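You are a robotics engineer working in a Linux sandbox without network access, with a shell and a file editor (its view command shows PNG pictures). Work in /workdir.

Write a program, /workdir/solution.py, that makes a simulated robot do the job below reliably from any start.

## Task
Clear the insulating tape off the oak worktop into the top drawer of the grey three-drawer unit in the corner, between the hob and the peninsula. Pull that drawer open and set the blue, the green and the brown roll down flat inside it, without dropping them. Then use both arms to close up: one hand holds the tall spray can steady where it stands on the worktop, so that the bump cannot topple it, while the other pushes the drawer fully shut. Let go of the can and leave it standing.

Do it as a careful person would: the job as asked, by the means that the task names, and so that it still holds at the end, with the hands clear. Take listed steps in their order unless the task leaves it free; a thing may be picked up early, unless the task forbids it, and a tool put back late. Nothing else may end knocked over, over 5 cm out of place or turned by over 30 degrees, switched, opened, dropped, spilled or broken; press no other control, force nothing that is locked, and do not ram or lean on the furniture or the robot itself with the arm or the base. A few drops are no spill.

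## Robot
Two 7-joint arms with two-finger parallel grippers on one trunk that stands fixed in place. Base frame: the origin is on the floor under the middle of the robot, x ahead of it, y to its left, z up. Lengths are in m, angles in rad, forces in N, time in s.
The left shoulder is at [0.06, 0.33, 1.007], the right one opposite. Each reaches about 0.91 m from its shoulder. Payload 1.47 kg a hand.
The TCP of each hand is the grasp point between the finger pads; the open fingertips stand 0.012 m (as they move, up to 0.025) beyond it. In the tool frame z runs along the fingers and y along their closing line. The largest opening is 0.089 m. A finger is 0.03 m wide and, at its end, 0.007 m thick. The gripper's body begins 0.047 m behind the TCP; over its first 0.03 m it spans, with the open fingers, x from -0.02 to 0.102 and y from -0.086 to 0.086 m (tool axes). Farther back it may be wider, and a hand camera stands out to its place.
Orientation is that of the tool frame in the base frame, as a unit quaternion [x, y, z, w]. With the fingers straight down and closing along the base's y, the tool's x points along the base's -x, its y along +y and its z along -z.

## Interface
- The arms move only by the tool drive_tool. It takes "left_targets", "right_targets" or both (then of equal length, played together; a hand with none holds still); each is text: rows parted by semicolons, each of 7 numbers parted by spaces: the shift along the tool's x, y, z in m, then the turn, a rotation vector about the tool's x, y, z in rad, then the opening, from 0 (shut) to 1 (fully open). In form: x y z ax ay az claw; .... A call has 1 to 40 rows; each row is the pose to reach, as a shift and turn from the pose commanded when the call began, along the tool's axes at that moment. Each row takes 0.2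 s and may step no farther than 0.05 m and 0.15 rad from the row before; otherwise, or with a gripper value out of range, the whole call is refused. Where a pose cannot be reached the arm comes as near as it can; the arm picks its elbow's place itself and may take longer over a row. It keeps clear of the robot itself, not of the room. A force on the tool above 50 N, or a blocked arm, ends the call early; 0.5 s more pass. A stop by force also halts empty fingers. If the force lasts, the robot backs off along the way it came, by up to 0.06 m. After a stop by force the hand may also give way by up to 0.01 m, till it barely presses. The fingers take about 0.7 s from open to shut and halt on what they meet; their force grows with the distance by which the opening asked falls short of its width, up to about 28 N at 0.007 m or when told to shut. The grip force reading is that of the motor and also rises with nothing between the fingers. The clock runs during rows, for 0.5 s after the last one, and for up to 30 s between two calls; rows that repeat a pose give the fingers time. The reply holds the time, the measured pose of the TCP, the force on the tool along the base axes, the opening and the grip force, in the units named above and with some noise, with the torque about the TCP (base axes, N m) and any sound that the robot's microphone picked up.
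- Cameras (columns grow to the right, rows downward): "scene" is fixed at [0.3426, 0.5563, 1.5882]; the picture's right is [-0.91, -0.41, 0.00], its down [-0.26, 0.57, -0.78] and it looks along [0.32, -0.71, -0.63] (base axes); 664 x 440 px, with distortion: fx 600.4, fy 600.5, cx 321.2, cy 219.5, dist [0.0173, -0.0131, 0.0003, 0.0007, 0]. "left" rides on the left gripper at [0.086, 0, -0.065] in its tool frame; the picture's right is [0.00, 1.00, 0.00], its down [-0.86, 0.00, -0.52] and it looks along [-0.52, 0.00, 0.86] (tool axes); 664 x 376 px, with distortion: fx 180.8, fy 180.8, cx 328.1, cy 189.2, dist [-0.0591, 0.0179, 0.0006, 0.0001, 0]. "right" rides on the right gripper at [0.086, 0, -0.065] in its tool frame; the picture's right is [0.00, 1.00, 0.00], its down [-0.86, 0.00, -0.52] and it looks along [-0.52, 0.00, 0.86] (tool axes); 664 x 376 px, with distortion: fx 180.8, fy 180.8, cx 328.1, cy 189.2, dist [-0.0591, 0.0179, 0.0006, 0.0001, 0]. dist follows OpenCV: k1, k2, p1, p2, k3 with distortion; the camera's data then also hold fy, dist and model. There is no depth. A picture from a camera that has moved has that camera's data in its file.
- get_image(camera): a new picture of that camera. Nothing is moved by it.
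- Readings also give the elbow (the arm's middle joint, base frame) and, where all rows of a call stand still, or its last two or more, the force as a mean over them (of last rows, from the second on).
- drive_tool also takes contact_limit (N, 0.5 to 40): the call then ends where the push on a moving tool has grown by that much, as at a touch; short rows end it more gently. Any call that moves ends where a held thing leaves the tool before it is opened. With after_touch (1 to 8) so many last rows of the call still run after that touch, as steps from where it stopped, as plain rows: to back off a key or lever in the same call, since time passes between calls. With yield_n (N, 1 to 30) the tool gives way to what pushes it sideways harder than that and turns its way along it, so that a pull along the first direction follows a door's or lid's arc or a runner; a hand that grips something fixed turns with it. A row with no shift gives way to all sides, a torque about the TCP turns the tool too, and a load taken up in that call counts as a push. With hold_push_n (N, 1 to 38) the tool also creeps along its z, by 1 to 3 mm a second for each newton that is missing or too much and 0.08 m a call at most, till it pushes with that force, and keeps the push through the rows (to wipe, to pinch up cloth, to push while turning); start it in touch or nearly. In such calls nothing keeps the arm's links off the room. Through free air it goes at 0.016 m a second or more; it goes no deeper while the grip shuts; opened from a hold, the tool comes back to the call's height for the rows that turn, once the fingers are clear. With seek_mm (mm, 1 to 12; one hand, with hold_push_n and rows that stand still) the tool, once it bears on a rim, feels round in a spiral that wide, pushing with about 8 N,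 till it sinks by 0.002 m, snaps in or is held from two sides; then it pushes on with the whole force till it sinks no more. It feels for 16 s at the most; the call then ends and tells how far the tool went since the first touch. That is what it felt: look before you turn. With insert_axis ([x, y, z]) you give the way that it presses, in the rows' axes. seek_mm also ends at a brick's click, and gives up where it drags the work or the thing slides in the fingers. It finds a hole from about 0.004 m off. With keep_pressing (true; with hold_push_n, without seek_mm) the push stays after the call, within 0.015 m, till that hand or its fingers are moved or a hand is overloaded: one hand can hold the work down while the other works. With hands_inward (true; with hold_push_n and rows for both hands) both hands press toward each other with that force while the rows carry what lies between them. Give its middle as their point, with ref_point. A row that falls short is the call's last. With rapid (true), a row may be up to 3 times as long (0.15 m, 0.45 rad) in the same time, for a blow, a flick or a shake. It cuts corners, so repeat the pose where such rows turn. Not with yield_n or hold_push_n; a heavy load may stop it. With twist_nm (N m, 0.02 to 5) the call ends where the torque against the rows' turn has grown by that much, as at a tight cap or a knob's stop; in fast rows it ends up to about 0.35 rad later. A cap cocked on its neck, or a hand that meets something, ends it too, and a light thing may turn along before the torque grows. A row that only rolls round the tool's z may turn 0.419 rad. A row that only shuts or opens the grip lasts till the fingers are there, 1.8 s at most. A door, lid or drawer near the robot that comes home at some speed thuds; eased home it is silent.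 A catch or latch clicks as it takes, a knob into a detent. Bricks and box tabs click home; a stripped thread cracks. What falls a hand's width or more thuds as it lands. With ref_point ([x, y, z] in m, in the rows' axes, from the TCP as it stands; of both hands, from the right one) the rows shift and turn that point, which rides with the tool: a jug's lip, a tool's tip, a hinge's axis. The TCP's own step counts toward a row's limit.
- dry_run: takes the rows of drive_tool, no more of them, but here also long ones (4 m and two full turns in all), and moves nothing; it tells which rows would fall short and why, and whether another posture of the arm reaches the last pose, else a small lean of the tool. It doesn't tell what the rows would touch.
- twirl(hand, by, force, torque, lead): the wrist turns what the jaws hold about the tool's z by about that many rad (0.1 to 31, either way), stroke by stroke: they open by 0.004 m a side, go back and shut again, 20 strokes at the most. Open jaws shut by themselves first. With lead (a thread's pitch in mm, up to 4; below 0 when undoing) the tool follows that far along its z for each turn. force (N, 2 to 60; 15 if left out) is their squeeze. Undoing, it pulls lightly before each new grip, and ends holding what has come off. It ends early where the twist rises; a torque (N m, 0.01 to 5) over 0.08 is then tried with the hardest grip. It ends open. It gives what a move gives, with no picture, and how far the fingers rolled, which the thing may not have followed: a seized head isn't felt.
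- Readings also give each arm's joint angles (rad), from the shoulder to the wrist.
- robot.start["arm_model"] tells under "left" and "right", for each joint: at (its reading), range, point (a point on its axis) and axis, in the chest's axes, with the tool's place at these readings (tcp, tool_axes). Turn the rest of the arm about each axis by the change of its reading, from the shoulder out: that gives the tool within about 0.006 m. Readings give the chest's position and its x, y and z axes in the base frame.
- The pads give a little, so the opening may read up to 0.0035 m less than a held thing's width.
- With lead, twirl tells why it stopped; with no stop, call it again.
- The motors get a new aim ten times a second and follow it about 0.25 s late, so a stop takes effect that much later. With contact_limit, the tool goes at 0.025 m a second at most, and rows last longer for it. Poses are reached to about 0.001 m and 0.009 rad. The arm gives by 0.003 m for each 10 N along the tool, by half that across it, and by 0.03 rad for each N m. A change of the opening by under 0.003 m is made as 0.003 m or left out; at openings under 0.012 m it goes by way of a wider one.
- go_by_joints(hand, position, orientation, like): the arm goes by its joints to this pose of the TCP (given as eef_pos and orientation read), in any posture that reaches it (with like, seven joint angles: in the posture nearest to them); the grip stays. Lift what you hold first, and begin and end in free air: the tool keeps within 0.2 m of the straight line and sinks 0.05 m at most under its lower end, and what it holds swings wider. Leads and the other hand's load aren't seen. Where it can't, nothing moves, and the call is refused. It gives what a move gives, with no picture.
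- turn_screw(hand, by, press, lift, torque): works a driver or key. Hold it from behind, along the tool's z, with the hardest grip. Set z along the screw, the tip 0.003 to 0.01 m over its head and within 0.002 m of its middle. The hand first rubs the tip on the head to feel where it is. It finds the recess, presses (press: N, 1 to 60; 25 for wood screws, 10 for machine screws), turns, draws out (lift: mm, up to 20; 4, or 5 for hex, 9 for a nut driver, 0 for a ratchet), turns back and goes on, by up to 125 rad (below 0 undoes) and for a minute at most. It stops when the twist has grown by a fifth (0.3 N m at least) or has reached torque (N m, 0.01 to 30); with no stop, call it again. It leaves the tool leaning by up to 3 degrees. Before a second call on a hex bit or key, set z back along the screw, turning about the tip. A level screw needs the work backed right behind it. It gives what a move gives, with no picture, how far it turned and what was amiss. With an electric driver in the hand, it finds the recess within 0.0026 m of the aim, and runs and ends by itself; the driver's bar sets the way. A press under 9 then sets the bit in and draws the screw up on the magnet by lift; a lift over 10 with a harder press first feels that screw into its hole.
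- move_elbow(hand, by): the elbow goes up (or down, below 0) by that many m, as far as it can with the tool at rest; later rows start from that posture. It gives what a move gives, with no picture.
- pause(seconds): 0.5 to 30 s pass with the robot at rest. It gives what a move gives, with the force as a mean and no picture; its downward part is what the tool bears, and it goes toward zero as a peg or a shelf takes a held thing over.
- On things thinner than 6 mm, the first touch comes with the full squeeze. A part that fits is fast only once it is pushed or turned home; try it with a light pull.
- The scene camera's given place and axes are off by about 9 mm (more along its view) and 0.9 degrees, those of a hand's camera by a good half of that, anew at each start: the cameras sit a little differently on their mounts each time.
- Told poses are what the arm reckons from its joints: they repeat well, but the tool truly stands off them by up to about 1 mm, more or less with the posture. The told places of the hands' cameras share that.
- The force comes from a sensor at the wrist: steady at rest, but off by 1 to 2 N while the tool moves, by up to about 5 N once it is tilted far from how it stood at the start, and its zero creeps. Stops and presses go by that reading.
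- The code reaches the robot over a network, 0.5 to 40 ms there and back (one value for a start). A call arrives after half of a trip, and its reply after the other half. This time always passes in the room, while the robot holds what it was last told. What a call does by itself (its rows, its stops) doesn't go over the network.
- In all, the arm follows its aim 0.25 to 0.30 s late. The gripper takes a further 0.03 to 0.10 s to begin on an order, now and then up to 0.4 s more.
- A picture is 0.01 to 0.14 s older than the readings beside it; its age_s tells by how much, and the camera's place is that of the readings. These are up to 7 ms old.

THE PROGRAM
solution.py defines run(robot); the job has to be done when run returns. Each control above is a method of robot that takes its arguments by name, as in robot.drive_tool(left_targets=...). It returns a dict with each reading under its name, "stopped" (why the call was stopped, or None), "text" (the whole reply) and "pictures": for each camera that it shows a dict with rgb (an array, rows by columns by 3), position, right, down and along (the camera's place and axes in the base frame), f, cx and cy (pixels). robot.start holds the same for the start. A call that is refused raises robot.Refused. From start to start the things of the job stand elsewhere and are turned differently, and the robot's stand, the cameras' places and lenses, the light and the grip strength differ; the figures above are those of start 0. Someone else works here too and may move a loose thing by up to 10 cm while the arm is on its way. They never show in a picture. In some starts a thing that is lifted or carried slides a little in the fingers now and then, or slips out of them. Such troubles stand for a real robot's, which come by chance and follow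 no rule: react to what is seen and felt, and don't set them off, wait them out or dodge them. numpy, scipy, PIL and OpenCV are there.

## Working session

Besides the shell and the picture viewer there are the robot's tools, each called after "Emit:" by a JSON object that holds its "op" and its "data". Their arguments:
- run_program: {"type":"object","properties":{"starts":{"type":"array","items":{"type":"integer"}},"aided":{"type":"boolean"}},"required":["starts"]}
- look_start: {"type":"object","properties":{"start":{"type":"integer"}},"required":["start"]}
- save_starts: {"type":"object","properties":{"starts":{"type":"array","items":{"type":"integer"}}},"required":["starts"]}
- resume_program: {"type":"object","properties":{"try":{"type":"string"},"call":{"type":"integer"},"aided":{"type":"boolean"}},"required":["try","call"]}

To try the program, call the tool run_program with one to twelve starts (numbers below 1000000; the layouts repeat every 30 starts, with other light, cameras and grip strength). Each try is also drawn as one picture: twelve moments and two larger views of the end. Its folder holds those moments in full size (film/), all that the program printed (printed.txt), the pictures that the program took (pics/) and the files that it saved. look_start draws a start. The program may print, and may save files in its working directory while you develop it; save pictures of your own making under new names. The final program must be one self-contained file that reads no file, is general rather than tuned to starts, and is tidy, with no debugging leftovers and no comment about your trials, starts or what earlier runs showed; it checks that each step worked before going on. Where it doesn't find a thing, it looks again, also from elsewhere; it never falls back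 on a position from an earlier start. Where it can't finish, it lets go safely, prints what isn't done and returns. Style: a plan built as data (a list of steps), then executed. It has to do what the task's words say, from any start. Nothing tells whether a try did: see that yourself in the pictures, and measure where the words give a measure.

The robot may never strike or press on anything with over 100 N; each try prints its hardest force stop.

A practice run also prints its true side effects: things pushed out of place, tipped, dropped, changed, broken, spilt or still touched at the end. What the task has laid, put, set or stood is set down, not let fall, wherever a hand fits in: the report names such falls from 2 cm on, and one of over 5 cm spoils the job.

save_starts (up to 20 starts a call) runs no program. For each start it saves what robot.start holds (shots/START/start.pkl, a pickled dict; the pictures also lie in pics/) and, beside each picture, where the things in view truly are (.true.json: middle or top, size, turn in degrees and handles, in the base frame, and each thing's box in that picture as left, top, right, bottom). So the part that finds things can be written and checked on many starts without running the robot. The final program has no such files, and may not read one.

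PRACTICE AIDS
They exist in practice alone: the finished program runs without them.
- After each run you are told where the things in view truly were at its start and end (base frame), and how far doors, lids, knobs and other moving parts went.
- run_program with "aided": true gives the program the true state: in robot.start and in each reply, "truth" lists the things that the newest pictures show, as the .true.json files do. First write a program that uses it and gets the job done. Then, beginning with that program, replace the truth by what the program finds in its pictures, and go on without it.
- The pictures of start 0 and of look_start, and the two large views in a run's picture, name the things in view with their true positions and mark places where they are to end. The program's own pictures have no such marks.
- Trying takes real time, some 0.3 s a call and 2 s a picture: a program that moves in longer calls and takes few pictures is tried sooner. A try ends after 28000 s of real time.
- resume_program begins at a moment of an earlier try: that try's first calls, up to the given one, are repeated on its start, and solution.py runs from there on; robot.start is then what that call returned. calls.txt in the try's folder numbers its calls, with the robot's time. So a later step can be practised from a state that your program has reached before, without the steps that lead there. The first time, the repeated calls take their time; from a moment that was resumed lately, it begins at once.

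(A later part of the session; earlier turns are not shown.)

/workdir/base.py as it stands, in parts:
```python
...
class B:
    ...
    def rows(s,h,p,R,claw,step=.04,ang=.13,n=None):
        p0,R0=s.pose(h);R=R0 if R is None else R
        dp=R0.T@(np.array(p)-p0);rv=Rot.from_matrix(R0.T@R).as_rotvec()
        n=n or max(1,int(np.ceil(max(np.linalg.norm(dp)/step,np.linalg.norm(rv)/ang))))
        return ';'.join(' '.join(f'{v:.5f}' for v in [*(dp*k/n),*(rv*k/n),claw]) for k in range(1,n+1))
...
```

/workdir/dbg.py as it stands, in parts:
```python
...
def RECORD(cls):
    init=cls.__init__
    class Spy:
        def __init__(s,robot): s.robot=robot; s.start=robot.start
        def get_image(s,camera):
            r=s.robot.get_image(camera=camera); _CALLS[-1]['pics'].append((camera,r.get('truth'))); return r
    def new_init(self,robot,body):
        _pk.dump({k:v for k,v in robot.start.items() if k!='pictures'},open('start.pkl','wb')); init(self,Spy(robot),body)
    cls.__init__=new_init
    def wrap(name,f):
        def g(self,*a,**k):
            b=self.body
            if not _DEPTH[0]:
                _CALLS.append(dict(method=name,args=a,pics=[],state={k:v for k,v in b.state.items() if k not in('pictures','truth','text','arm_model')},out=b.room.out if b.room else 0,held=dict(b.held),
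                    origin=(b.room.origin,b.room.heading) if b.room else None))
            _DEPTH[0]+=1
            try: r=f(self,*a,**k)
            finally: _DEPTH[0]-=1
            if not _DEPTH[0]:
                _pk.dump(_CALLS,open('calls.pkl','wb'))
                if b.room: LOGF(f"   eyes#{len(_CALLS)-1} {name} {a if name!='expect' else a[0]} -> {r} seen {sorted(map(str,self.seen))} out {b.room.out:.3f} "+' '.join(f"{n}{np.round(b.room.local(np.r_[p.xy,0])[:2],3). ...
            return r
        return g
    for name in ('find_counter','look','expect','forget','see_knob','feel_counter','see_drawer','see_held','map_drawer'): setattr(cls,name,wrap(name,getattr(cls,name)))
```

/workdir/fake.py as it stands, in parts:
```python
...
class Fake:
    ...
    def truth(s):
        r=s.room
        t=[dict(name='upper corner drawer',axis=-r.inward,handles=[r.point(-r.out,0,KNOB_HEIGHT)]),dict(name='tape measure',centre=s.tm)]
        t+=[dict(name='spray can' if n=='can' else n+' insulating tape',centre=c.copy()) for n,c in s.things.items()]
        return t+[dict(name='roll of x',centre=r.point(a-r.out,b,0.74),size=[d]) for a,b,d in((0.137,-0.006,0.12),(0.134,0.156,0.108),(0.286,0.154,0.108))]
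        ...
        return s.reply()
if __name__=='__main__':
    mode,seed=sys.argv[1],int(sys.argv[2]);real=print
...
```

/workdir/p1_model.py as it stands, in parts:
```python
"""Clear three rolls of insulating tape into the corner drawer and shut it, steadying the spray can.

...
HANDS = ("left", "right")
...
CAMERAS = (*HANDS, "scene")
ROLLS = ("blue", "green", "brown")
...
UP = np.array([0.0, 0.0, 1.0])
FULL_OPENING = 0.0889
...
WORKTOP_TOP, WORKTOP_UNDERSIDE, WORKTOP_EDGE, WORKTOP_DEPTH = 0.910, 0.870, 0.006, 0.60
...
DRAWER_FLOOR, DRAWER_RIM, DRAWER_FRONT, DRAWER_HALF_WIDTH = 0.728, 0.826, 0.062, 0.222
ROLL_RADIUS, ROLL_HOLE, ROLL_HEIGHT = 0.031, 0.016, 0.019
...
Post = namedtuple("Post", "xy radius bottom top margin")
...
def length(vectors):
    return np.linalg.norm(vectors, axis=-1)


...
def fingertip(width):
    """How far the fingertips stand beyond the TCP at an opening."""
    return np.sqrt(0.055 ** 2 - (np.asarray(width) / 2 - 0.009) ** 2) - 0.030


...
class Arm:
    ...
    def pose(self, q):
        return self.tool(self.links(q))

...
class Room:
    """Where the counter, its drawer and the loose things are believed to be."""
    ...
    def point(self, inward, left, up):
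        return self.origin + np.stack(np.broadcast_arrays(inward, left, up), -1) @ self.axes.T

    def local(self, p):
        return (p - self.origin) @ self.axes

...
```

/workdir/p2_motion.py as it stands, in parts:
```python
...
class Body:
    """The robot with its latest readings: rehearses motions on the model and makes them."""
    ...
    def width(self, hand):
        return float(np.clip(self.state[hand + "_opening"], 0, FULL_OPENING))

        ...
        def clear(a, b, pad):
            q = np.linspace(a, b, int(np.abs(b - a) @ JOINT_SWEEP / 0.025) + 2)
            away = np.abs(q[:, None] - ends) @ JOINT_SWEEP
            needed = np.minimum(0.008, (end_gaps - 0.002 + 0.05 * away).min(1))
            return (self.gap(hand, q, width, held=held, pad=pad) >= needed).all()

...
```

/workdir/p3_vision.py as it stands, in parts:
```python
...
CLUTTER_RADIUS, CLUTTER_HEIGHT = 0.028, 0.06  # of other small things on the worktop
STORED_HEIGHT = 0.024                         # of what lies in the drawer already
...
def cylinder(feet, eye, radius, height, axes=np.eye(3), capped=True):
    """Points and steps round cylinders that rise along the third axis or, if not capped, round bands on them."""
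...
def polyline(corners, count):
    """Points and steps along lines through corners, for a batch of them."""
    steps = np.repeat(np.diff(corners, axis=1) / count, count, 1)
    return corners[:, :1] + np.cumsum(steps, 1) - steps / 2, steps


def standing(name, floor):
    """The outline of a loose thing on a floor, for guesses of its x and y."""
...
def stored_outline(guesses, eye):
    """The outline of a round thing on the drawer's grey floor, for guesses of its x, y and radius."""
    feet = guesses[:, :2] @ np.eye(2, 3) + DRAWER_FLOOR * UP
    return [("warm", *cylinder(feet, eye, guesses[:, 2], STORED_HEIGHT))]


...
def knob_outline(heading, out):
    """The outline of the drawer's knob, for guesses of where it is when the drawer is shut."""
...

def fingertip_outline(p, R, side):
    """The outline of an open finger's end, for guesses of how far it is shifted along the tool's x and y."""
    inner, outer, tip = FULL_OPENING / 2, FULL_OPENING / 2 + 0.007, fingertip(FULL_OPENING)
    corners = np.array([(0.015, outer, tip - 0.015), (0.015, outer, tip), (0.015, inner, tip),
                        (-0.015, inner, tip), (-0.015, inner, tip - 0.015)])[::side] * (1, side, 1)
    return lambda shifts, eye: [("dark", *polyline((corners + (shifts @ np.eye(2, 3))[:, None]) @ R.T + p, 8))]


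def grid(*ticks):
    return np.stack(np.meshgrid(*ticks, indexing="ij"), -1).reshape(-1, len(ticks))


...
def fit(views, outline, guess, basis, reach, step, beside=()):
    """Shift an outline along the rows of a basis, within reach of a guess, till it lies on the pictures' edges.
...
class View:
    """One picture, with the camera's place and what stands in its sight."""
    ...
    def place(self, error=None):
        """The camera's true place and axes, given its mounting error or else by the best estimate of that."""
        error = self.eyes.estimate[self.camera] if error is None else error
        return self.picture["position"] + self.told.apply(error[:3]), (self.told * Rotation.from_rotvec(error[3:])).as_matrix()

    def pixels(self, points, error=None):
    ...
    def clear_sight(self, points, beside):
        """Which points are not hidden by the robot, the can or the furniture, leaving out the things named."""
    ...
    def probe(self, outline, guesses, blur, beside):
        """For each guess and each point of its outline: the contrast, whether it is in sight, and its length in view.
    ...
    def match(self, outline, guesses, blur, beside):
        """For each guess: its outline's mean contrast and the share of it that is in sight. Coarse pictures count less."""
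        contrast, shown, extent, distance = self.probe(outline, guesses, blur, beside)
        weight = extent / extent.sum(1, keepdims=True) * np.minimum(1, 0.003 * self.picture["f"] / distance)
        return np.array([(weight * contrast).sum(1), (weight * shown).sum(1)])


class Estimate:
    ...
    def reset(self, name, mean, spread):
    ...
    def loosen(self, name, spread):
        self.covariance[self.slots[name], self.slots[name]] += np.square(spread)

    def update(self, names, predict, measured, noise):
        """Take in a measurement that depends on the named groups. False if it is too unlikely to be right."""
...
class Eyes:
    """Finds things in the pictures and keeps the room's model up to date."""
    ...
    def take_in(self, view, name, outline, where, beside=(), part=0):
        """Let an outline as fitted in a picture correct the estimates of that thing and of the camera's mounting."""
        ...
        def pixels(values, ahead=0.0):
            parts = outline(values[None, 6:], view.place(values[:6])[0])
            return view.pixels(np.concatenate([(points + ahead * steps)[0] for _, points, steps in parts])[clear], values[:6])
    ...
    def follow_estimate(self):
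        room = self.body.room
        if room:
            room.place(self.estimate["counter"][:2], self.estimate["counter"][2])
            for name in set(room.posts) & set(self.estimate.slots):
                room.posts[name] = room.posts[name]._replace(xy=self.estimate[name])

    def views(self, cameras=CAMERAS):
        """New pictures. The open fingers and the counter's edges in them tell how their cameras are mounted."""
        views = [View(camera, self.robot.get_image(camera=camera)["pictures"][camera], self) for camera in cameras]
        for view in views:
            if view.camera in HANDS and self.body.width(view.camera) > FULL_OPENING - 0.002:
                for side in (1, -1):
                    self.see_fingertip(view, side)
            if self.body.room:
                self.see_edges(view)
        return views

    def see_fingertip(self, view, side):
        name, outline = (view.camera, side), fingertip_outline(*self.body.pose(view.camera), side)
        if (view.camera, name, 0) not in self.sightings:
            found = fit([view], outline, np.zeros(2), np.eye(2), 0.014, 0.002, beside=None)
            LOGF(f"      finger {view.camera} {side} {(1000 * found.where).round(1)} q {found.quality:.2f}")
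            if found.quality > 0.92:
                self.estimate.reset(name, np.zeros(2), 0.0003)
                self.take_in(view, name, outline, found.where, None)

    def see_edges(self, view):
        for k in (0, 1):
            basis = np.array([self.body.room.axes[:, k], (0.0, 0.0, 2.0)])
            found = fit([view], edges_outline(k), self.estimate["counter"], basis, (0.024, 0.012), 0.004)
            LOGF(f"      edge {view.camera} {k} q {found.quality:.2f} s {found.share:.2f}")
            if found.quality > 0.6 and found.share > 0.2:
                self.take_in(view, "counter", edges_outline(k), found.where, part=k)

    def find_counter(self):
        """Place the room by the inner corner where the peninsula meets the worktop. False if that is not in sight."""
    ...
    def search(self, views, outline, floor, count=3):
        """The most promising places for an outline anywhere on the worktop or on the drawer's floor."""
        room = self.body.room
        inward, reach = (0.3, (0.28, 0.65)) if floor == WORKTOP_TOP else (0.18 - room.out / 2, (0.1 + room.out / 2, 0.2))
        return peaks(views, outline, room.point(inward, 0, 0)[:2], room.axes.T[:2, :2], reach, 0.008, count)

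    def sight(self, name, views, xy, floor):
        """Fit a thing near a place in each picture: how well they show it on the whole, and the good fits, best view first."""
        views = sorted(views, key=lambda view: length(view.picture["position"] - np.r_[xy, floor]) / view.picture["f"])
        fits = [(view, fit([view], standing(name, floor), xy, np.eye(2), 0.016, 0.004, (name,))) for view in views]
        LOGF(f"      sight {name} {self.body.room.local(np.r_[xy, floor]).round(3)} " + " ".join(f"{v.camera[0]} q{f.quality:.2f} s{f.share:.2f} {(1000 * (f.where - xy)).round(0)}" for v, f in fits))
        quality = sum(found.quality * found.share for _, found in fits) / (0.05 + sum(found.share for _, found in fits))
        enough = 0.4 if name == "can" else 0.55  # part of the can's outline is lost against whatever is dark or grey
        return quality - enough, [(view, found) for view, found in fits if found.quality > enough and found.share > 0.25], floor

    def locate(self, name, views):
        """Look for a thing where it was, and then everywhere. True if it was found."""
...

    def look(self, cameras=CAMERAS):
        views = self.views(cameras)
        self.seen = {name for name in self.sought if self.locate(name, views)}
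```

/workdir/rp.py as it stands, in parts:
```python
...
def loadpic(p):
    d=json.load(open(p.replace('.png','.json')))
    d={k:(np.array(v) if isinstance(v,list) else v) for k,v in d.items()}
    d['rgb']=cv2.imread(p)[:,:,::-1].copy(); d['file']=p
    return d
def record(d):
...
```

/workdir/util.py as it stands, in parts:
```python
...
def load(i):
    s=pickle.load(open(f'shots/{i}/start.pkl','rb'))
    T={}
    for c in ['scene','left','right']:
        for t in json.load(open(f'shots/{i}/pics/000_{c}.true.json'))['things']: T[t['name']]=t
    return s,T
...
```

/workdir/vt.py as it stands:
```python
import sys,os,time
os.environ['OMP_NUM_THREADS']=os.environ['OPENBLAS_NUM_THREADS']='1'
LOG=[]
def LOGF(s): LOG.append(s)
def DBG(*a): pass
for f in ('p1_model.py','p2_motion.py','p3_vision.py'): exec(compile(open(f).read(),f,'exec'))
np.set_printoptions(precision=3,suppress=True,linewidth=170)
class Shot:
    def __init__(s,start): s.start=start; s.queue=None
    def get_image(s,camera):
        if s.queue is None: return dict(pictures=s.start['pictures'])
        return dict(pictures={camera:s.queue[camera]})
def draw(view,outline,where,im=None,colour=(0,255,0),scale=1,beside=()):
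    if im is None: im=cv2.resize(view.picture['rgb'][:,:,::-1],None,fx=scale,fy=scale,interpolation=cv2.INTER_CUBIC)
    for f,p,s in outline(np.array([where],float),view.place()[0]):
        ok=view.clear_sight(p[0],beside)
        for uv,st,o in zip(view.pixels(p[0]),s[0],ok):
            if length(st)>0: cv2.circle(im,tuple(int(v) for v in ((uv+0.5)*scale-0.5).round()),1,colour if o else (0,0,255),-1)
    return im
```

```bash
cd /workdir; cat > t_can.py <<'EOF'
from vt import *
from rp import record
from util import load,frame
ims=[]
def tile(v,xy,size=300):
    o=standing('can',WORKTOP_TOP);pts=np.concatenate([p[0] for f,p,s in o(np.array([xy]),v.place()[0])]);uv=v.pixels(pts)
    lo,hi=uv.min(0),uv.max(0);c=(lo+hi)/2;r=max(hi-lo)*0.6;sc=size/(2*r)
    M=np.array([[sc,0,-sc*(c[0]-r)],[0,sc,-sc*(c[1]-r)]]);im=cv2.warpAffine((255*(v.picture['rgb'][:,:,::-1]/255)**0.8).astype(np.uint8),M,(size,size),flags=cv2.INTER_CUBIC)
    f=fit([v],o,xy,np.eye(2),0.04,0.004,('can',));con,sh,ex,_=v.probe(o,f.where[None],0.0,('can',))
    pts=np.concatenate([p[0] for _,p,s in o(f.where[None],v.place()[0])])
    for u,k,s,e in zip(v.pixels(pts)@M[:,:2].T+M[:,2],con[0],sh[0],ex[0]):
        if e>0: cv2.circle(im,(int(u[0]),int(u[1])),1,(255,0,0) if not s else (0,255,0) if k>0.5 else (0,0,255),-1)
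    cv2.putText(im,f'{v.camera} q{f.quality:.2f} {(1000*(f.where-xy)).round(0)}',(2,12),0,0.45,(255,255,0),1);return im
if __name__=='__main__':
    for i,c in((11,'scene'),(28,'scene'),(29,'scene'),(33,'scene'),(17,'scene'),(0,'scene'),(28,'left'),(11,'right'),(15,'left'),(26,'left')):
        s,T=load(i);rb=Shot(s);b=Body(rb);e=Eyes(rb,b);e.find_counter();ims.append(tile(View(c,s['pictures'][c],e),np.array(T['spray can']['centre'][:2])))
    from rp import loadpic
    for d in('runs/010_start46','runs/010_start35','runs/010_start52','runs/010_start54','runs/010_start40'):
        st,calls=record(d);rb=Shot(st);b=Body(rb);e=Eyes(rb,b);e.find_counter();xy=np.array([t for t in st['truth'] if t['name']=='spray can'][0]['centre'][:2])
        cs=[c for c in calls if c['method']=='look' and len(c['files'])==1]
        for c in(cs[1],cs[-2]):
            b.state.update(c['state']);ims.append(tile(View(c['pics'][0][0],loadpic(c['files'][0]),e),xy))
    cv2.imwrite('v/a.png',np.vstack([np.hstack(ims[k:k+5]) for k in range(0,20,5)]))
EOF
python t_can.py
```

```text
(no output)
```

View /workdir/v/a.png

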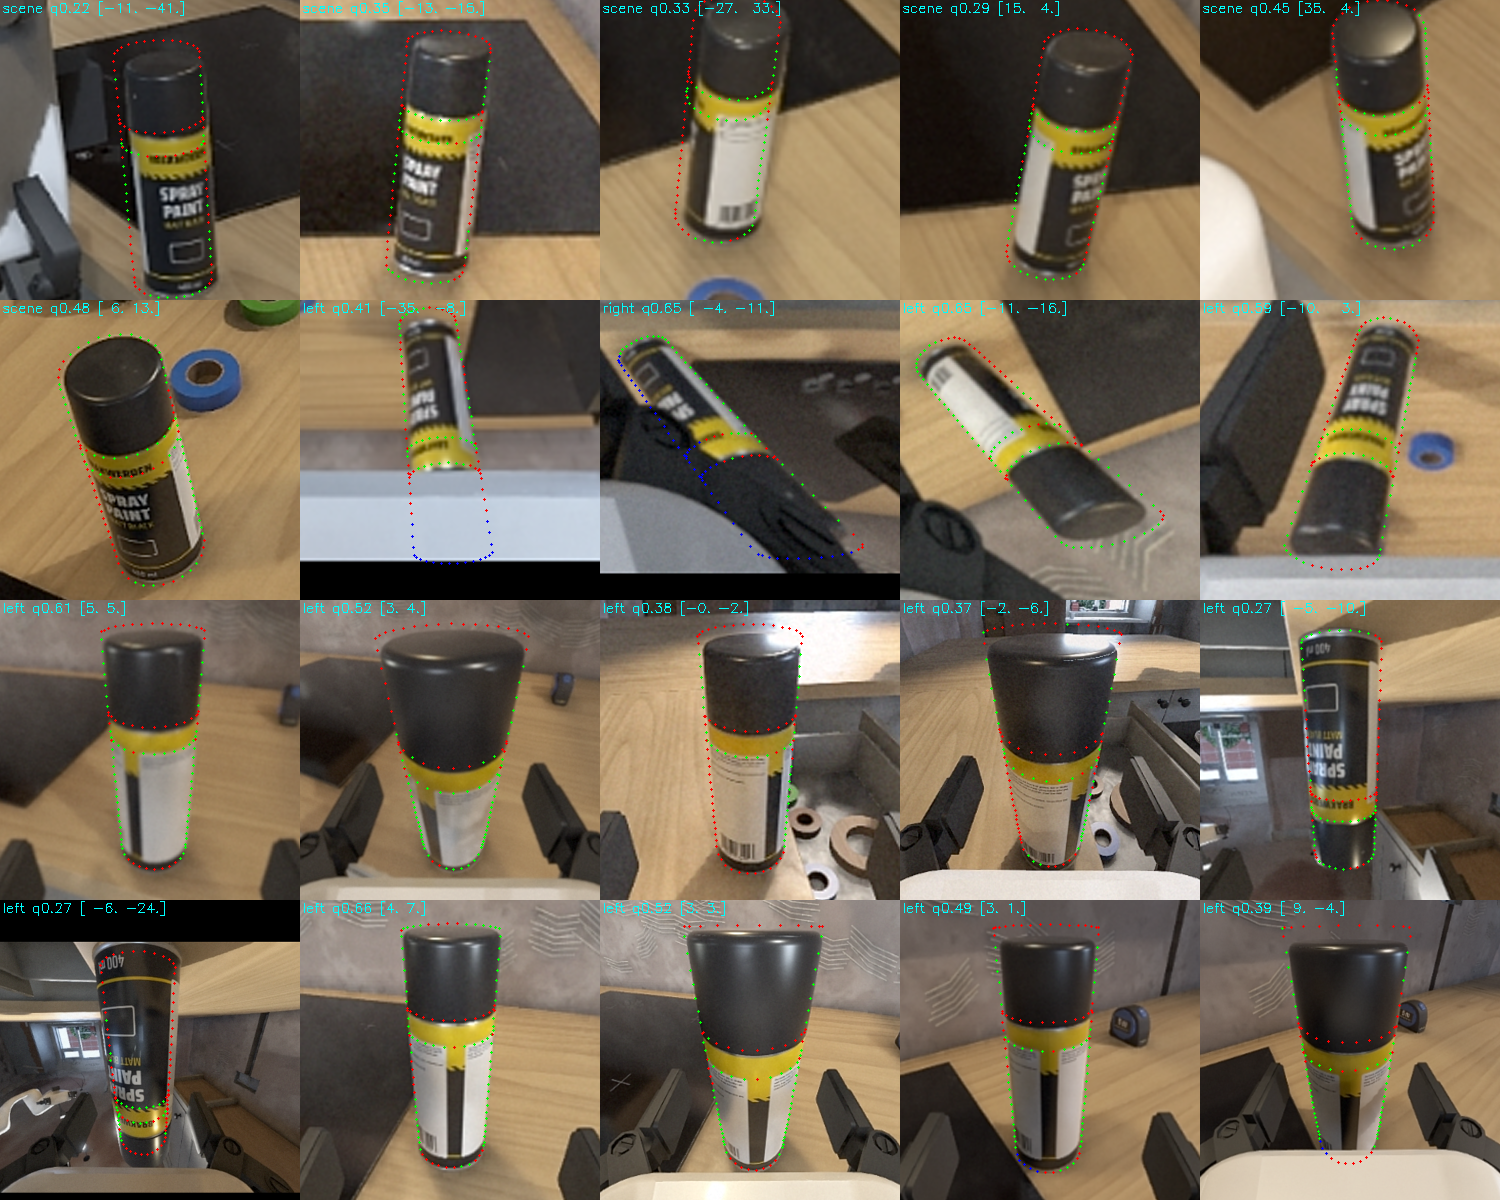

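```bash
cd /workdir; python - <<'EOF'
s=open('p3_vision.py').read()
a=s.index("def fingertip_outline");b=s.index("def grid(")
s=s[:a]+'''def fingers_outline(p, R, width):
    """The outlines of both fingers' ends, for guesses of a shift along the tool's axes."""
    inner, outer, tip = width / 2, width / 2 + 0.007, fingertip(width)
    corners = np.array([(0.015, outer, tip - 0.015), (0.015, outer, tip), (0.015, inner, tip),
                        (-0.015, inner, tip), (-0.015, inner, tip - 0.015)])
    return lambda shifts, eye: [("dark", *polyline((corners[::side] * (1, side, 1) + shifts[:, None]) @ R.T + p, 8))
                                for side in (1, -1)]


'''+s[b:]
s=s.replace('''            if view.camera in HANDS and self.body.width(view.camera) > FULL_OPENING - 0.002:
                for side in (1, -1):
                    self.see_fingertip(view, side)
''','''            if view.camera in HANDS and self.body.width(view.camera) > FULL_OPENING - 0.002:
                self.see_fingers(view)
''')
a=s.index("    def see_fingertip");b=s.index("    def see_edges")
s=s[:a]+'''    def see_fingers(self, view):
        name, outline = view.camera + " fingers", fingers_outline(*self.body.pose(view.camera), FULL_OPENING)
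        if (view.camera, name, 0) not in self.sightings:
            found = fit([view], outline, np.zeros(3), np.eye(3), (0.012, 0.012, 0.018), 0.003, None)
            LOGF(f"      fingers {view.camera} {(1000 * found.where).round(1)} q {found.quality:.2f}")
            if found.quality > 0.93:
                self.estimate.reset(name, np.zeros(3), 0.0004)
                self.take_in(view, name, outline, found.where, None)

'''+s[b:]
s=s.replace("xy, np.eye(2), 0.016, 0.004, (name,))","xy, np.eye(2), 0.048, 0.006, (name,))")
s=s.replace("if name == \"can\" else 0.55  # part","if name == \"can\" else 0.6  # part")
s=s[:s.index("    def look(")]+'''    def look(self, cameras=CAMERAS):
        views = self.views(cameras)
        self.seen = {name for name in self.sought if self.locate(name, views)}
        return views

    def map_worktop(self):
        """Note what else stands on the worktop, so as to keep clear of it."""
        views, posts, outline = self.views(), self.body.room.posts, standing("clutter", WORKTOP_TOP)
        for xy in self.search(views, outline, WORKTOP_TOP, 8):
            contrast, shown = sum(view.match(outline, xy[None], 0.012, ()) for view in views)[:, 0]
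            LOGF(f"      clutter {self.body.room.local(np.r_[xy, 0])[:2].round(3)} q {contrast / max(shown, 1e-9):.2f} s {shown:.2f}")
            if shown > 0.6 and contrast > 0.6 * shown and all(length(post.xy - xy) > 0.06 for post in posts.values()):
                posts["clutter", len(posts)] = Post(xy, CLUTTER_RADIUS + 0.012, WORKTOP_TOP, WORKTOP_TOP + CLUTTER_HEIGHT + 0.01, 0.012)

    def see_knob(self, hand):
        """Place the counter by its knob, seen from close by. False if the knob is not there."""
        view, = self.views((hand,))
        room = self.body.room
        outline = knob_outline(room.heading, room.out)
        found = fit([view], outline, self.estimate["counter"], room.axes.T[:2], (0.012, 0.036), 0.003, ("knob",))
        LOGF(f"      knob {(1000 * room.local(found.where * (1, 1, 0)))[:2].round(1)} q {found.quality:.2f} s {found.share:.2f}")
        if found.quality < 0.6 or found.share < 0.4:
            return False
        if not self.take_in(view, "counter", outline, found.where, ("knob",)):
            self.estimate.loosen("counter", (0.01, 0.01, 0.0))
            self.take_in(view, "counter", outline, found.where, ("knob",))
        return True

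    def feel_counter(self, deeper):
        """Take in that a touch found the counter so much farther in."""
        room = self.body.room
        self.estimate.loosen("counter", (abs(deeper) / 4, abs(deeper) / 4, 0.0))
        self.estimate.update(["counter"], lambda values: values[None, :2] @ room.inward[:2],
                             np.array([room.origin @ room.inward + deeper]), 0.0003)
        self.follow_estimate()

    def see_drawer(self):
        """Check by its knob how far the drawer stands out; what was felt holds unless the pictures differ clearly."""
        views, room = self.look(), self.body.room
        for out, reach in ((room.out, 0.012), (0.2, 0.22)):
            found = fit(views, knob_outline(room.heading, out), room.origin, room.inward[None], reach, 0.004, ("knob", "panel"))
            out -= room.local(found.where)[0]
            LOGF(f"      drawer {out:.4f} felt {room.out:.4f} q {found.quality:.2f} s {found.share:.2f}")
            if found.quality > 0.6 and found.share > 0.4:
                room.out = max(0.0, out) if abs(out - room.out) > 0.01 else room.out
                return

    def map_drawer(self, hand):
        """Note what lies in the drawer already. False if too little of its floor is in the hand camera's sight."""
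        view, = self.views((hand,))
        room, fits = self.body.room, []
        floor = room.point(*grid(np.linspace(0.1 - room.out, 0.0, 8), np.linspace(-0.19, 0.19, 12)).T, DRAWER_FLOOR + STORED_HEIGHT)
        pixels = view.pixels(floor)
        in_sight = view.clear_sight(floor, ()) & ((pixels > 0) & (pixels < view.features["warm"].shape[::-1])).all(1)
        LOGF(f"      floor in sight {in_sight.mean():.2f}")
        for radius in (0.035, 0.047, 0.059, 0.071):
            for xy in self.search([view], lambda xy, eye: stored_outline(np.c_[xy, np.full(len(xy), radius)], eye), DRAWER_FLOOR, 5):
                fits.append(fit([view], stored_outline, np.r_[xy, radius], np.eye(3), 0.006, 0.006))
        for found in sorted(fits, key=lambda found: -found.quality * found.share):
            xy, radius = found.where[:2], found.where[2]
            if (found.quality > 0.6 and found.share > 0.25 and radius > 0.025
                    and all(length(post.xy - xy) > post.radius + radius - 0.01
                            for post in room.posts.values() if post.bottom == DRAWER_FLOOR)):
                LOGF(f"      stored {room.local(np.r_[xy, 0])[:2].round(4)} r {radius:.4f} q {found.quality:.2f} s {found.share:.2f}")
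                room.posts["stored", len(room.posts)] = Post(xy, radius, DRAWER_FLOOR, DRAWER_FLOOR + STORED_HEIGHT + 0.003, 0.003)
        self.floors = [WORKTOP_TOP, DRAWER_FLOOR]
        return in_sight.mean() > 0.8

    def see_held(self, hand, name):
        """Whether a held roll has slid in the fingers; if so, the model of the hand's load follows it."""
        view, = self.views((hand,))
        (p, R), (middle, axes) = self.body.pose(hand), self.body.held[hand]
        feet = p + R @ middle - ROLL_HEIGHT / 2 * UP
        found = fit([view], lambda feet, eye: [(name, *cylinder(feet, eye, ROLL_RADIUS, ROLL_HEIGHT))],
                    feet, np.array([np.cross(R[:, 1], UP), UP]), 0.015, 0.003)
        slide = found.where - feet
        LOGF(f"      held {name} {1000 * slide @ np.cross(R[:, 1], UP):.1f} {1000 * slide[2]:.1f} q {found.quality:.2f} s {found.share:.2f}")
        if found.quality < 0.5 or (length(slide[:2]) < 0.003 and abs(slide[2]) < 0.006):
            return False
        self.body.held[hand] = (middle + slide @ R, axes)
        return True

    def forget(self, name):
        self.body.room.posts.pop(name, None)
'''
open('p3_vision.py','w').write(s)
EOF
cat > replay.py <<'EOF'
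"""replay.py [-t] runs... : run Eyes over recorded calls; -t ties rolls and counter to the truth (for calibration)"""
from vt import *
from rp import record,loadpic
import pickle
def truth_of(tr):
    out={}
    for t in tr or []:
        n=t['name']
        if 'insulating' in n and 'centre' in t: out[n.split()[0]]=np.array(t['centre'])
        if n=='spray can': out['can']=np.array(t['centre'])
        if n=='tape measure': out['tape']=np.array(t['centre'])
    return out
def replay(d,tie=False):
    st,calls=record(d);rb=Shot(st);b=Body(rb);e=Eyes(rb,b);LOG.clear();rows=[];keep=[]
    dr=[t for t in st['truth'] if t['name']=='upper corner drawer' and 'axis' in t][0];true=Room(dr['handles'][0],np.arctan2(-dr['axis'][1],-dr['axis'][0]))
    looks=0
    for k,c in enumerate(calls):
        b.state.update(c['state']);b.held=dict(c['held']);m=c['method'];LOG.append(f"#{k} {m} {[os.path.basename(f) for f in c['files']]}")
        if b.room: b.room.out=c['out']
        rb.queue={cam:loadpic(f) for (cam,_),f in zip(c['pics'],c['files'])} or None
        if m=='find_counter':
            r=e.find_counter()
            if tie: e.estimate.reset('counter',np.r_[true.origin[:2],true.heading],(3e-4,3e-4,5e-4));e.follow_estimate()
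        elif m=='feel_counter': r=e.feel_counter((c['origin'][0]-b.room.origin)@true.inward+c['args'][0]+(0.001 if '010_' in d or '011_' in d else 0))
        elif m=='forget':
            if c['args'][0] in ROLLS and not any(h is not None for h in b.held.values()): e.sought=['can']
            r=e.forget(c['args'][0])
        else: r=getattr(e,m)(*c['args'])
        if m=='look':
            looks+=1
            if looks==2: e.map_worktop()
        T={}
        for _,tr in c['pics']: T.update(truth_of(tr))
        if c['files']: keep.append((k,m,c['args'],dict(b.state),c['out'],dict(b.held),dict(zip([p[0] for p in c['pics']],c['files'])),T))
        if m in('look','see_drawer'):
            for n in e.sought:
                if n in T:
                    err=1e3*(b.room.posts[n].xy-T[n][:2]) if n in b.room.posts else np.full(2,np.nan)
                    near=min(length(b.pose(h)[0]-T[n]) for h in HANDS)
                    rows.append((d[5:],k,n,n in e.seen,length(err),near,T[n][2],len(c['files'])));LOG.append(f"   => {n} seen {n in e.seen} err {err.round(1)} near {near:.2f}")
                elif n in e.seen and n!='can': LOG.append(f"   => {n} seen but not in truth")
        if m in('find_counter','see_knob','feel_counter','map_drawer'):
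            LOG.append(f"   => counter {m} {(1e3*true.local(b.room.origin))[:2].round(1)} {np.degrees(b.room.heading-true.heading):.2f}")
        if m=='map_drawer':
            for t in c['pics'][0][1]:
                if t['name'].startswith('roll of'):
                    ps=[p for n,p in b.room.posts.items() if n[0]=='stored'];p=min(ps,key=lambda p:length(p.xy-t['centre'][:2])) if ps else None
                    LOG.append(f"   => stored {len(ps)} {p and (1e3*(p.xy-t['centre'][:2])).round(1)} dr {p and round(1e3*(p.radius-t['size'][0]/2),1)}")
    open(f'v/rep_{d[5:]}.txt','w').write('\n'.join(LOG))
    pickle.dump((rows,keep,{c:e.estimate[c] for c in CAMERAS},(true.origin,true.heading)),open(f'v/rep_{d[5:]}.pkl','wb'))
if __name__=='__main__':
    for d in sys.argv[1:]:
        if d!='-t': replay(d,'-t' in sys.argv)
EOF
cat > rr.sh <<'EOF'
#!/bin/bash
# rr.sh [-t] pattern
t=""; [ "$1" = "-t" ] && t="-t" && shift
ls -d "$@" | xargs -P2 -n1 python replay.py $t
EOF
chmod +x rr.sh; cat > rs.py <<'EOF'
import pickle,glob,sys,numpy as np
R=[r for f in sorted(glob.glob(f'v/rep_{sys.argv[1]}*.pkl')) for r in pickle.load(open(f,'rb'))[0]]
for lab,sel in(('can far',lambda r:r[2]=='can' and r[5]>0.2),('can near',lambda r:r[2]=='can' and r[5]<=0.2),('top far',lambda r:r[2]!='can' and r[6]>0.9 and r[5]>0.12),('top near',lambda r:r[2]!='can' and r[6]>0.9 and r[5]<=0.12),('drawer',lambda r:r[6]<0.9)):
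    X=[r for r in R if sel(r)];e=np.array([r[4] for r in X])
    print(lab,len(X),'unseen',sum(not r[3] for r in X),'err 50/90/99/max',np.nanpercentile(e,[50,90,99,100]).round(1),[(r[0][4:],r[1],r[2],round(r[4])) for r in sorted(X,key=lambda r:-np.nan_to_num(r[4]))[:4]])
    if '-u' in sys.argv: print('    unseen',[(r[0][9:],r[1],r[2]) for r in X if not r[3]][:14])
EOF
time ./rr.sh -t runs/010_*; python rs.py 010 -u
```

```text
can far 175 unseen 21 err 50/90/99/max [ 3.4  7.5 14.7 19.4] [('start35', 10, 'can', 19), ('start53', 1, 'can', 18), ('start52', 11, 'can', 14), ('start53', 24, 'can', 13)]
    unseen [('32', 26, 'can'), ('40', 1, 'can'), ('46', 2, 'can'), ('46', 6, 'can'), ('46', 8, 'can'), ('46', 10, 'can'), ('46', 15, 'can'), ('46', 16, 'can'), ('46', 17, 'can'), ('46', 18, 'can'), ('46', 23, 'can'), ('46', 24, 'can'), ('46', 31, 'can'), ('53', 5, 'can')]
can near 120 unseen 53 err 50/90/99/max [  4.2   9.2 183.1 219.8] [('start47', 36, 'can', 220), ('start47', 37, 'can', 220), ('start54', 9, 'can', 27), ('start54', 10, 'can', 16)]
    unseen [('32', 34, 'can'), ('32', 35, 'can'), ('32', 36, 'can'), ('32', 37, 'can'), ('32', 38, 'can'), ('32', 39, 'can'), ('32', 40, 'can'), ('32', 41, 'can'), ('32', 48, 'can'), ('35', 41, 'can'), ('35', 42, 'can'), ('35', 43, 'can'), ('36', 10, 'can'), ('36', 38, 'can')]
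top far 291 unseen 5 err 50/90/99/max [  2.    4.4   8.9 339.6] [('start47', 26, 'brown', 340), ('start35', 24, 'brown', 9), ('start35', 25, 'brown', 9), ('start40', 1, 'blue', 9)]
    unseen [('35', 19, 'brown'), ('46', 6, 'green'), ('46', 8, 'green'), ('46', 9, 'green'), ('56', 10, 'green')]
top near 72 unseen 22 err 50/90/99/max [  1.7   4.9 293.6 304. ] [('start47', 27, 'brown', 304), ('start56', 29, 'brown', 289), ('start36', 18, 'green', 7), ('start40', 11, 'blue', 6)]
    unseen [('35', 11, 'green'), ('35', 19, 'green'), ('35', 27, 'brown'), ('36', 26, 'brown'), ('40', 11, 'green'), ('40', 19, 'green'), ('46', 10, 'blue'), ('46', 10, 'green'), ('46', 17, 'green'), ('46', 18, 'green'), ('46', 26, 'brown'), ('47', 11, 'blue'), ('47', 11, 'green'), ('47', 19, 'brown')]
drawer 462 unseen 215 err 50/90/99/max [ 1.9  4.8 20.9 24.5] [('start52', 43, 'brown', 25), ('start52', 44, 'brown', 21), ('start52', 45, 'brown', 21), ('start52', 46, 'brown', 21)]
    unseen [('32', 23, 'green'), ('32', 24, 'green'), ('32', 32, 'green'), ('32', 33, 'green'), ('32', 35, 'blue'), ('32', 35, 'green'), ('32', 35, 'brown'), ('32', 36, 'blue'), ('32', 36, 'green'), ('32', 36, 'brown'), ('32', 37, 'blue'), ('32', 37, 'green'), ('32', 37, 'brown'), ('32', 38, 'blue')]p3_vision.py:191: RuntimeWarning: invalid value encountered in divide
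  weight = extent / extent.sum(1, keepdims=True) * np.minimum(1, 0.003 * self.picture["f"] / distance)
p3_vision.py:191: RuntimeWarning: invalid value encountered in divide
  weight = extent / extent.sum(1, keepdims=True) * np.minimum(1, 0.003 * self.picture["f"] / distance)
p3_vision.py:191: RuntimeWarning: invalid value encountered in divide
  weight = extent / extent.sum(1, keepdims=True) * np.minimum(1, 0.003 * self.picture["f"] / distance)
p3_vision.py:191: RuntimeWarning: invalid value encountered in divide
  weight = extent / extent.sum(1, keepdims=True) * np.minimum(1, 0.003 * self.picture["f"] / distance)
p3_vision.py:191: RuntimeWarning: invalid value encountered in divide
  weight = extent / extent.sum(1, keepdims=True) * np.minimum(1, 0.003 * self.picture["f"] / distance)
p3_vision.py:191: RuntimeWarning: invalid value encountered in divide
  weight = extent / extent.sum(1, keepdims=True) * np.minimum(1, 0.003 * self.picture["f"] / distance)
p3_vision.py:191: RuntimeWarning: invalid value encountered in divide
  weight = extent / extent.sum(1, keepdims=True) * np.minimum(1, 0.003 * self.picture["f"] / distance)
p3_vision.py:191: RuntimeWarning: invalid value encountered in divide
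  weight = extent / extent.sum(1, keepdims=True) * np.minimum(1, 0.003 * self.picture["f"] / distance)

real	2m48.193s
user	4m28.784s
sys	0m49.164s
```

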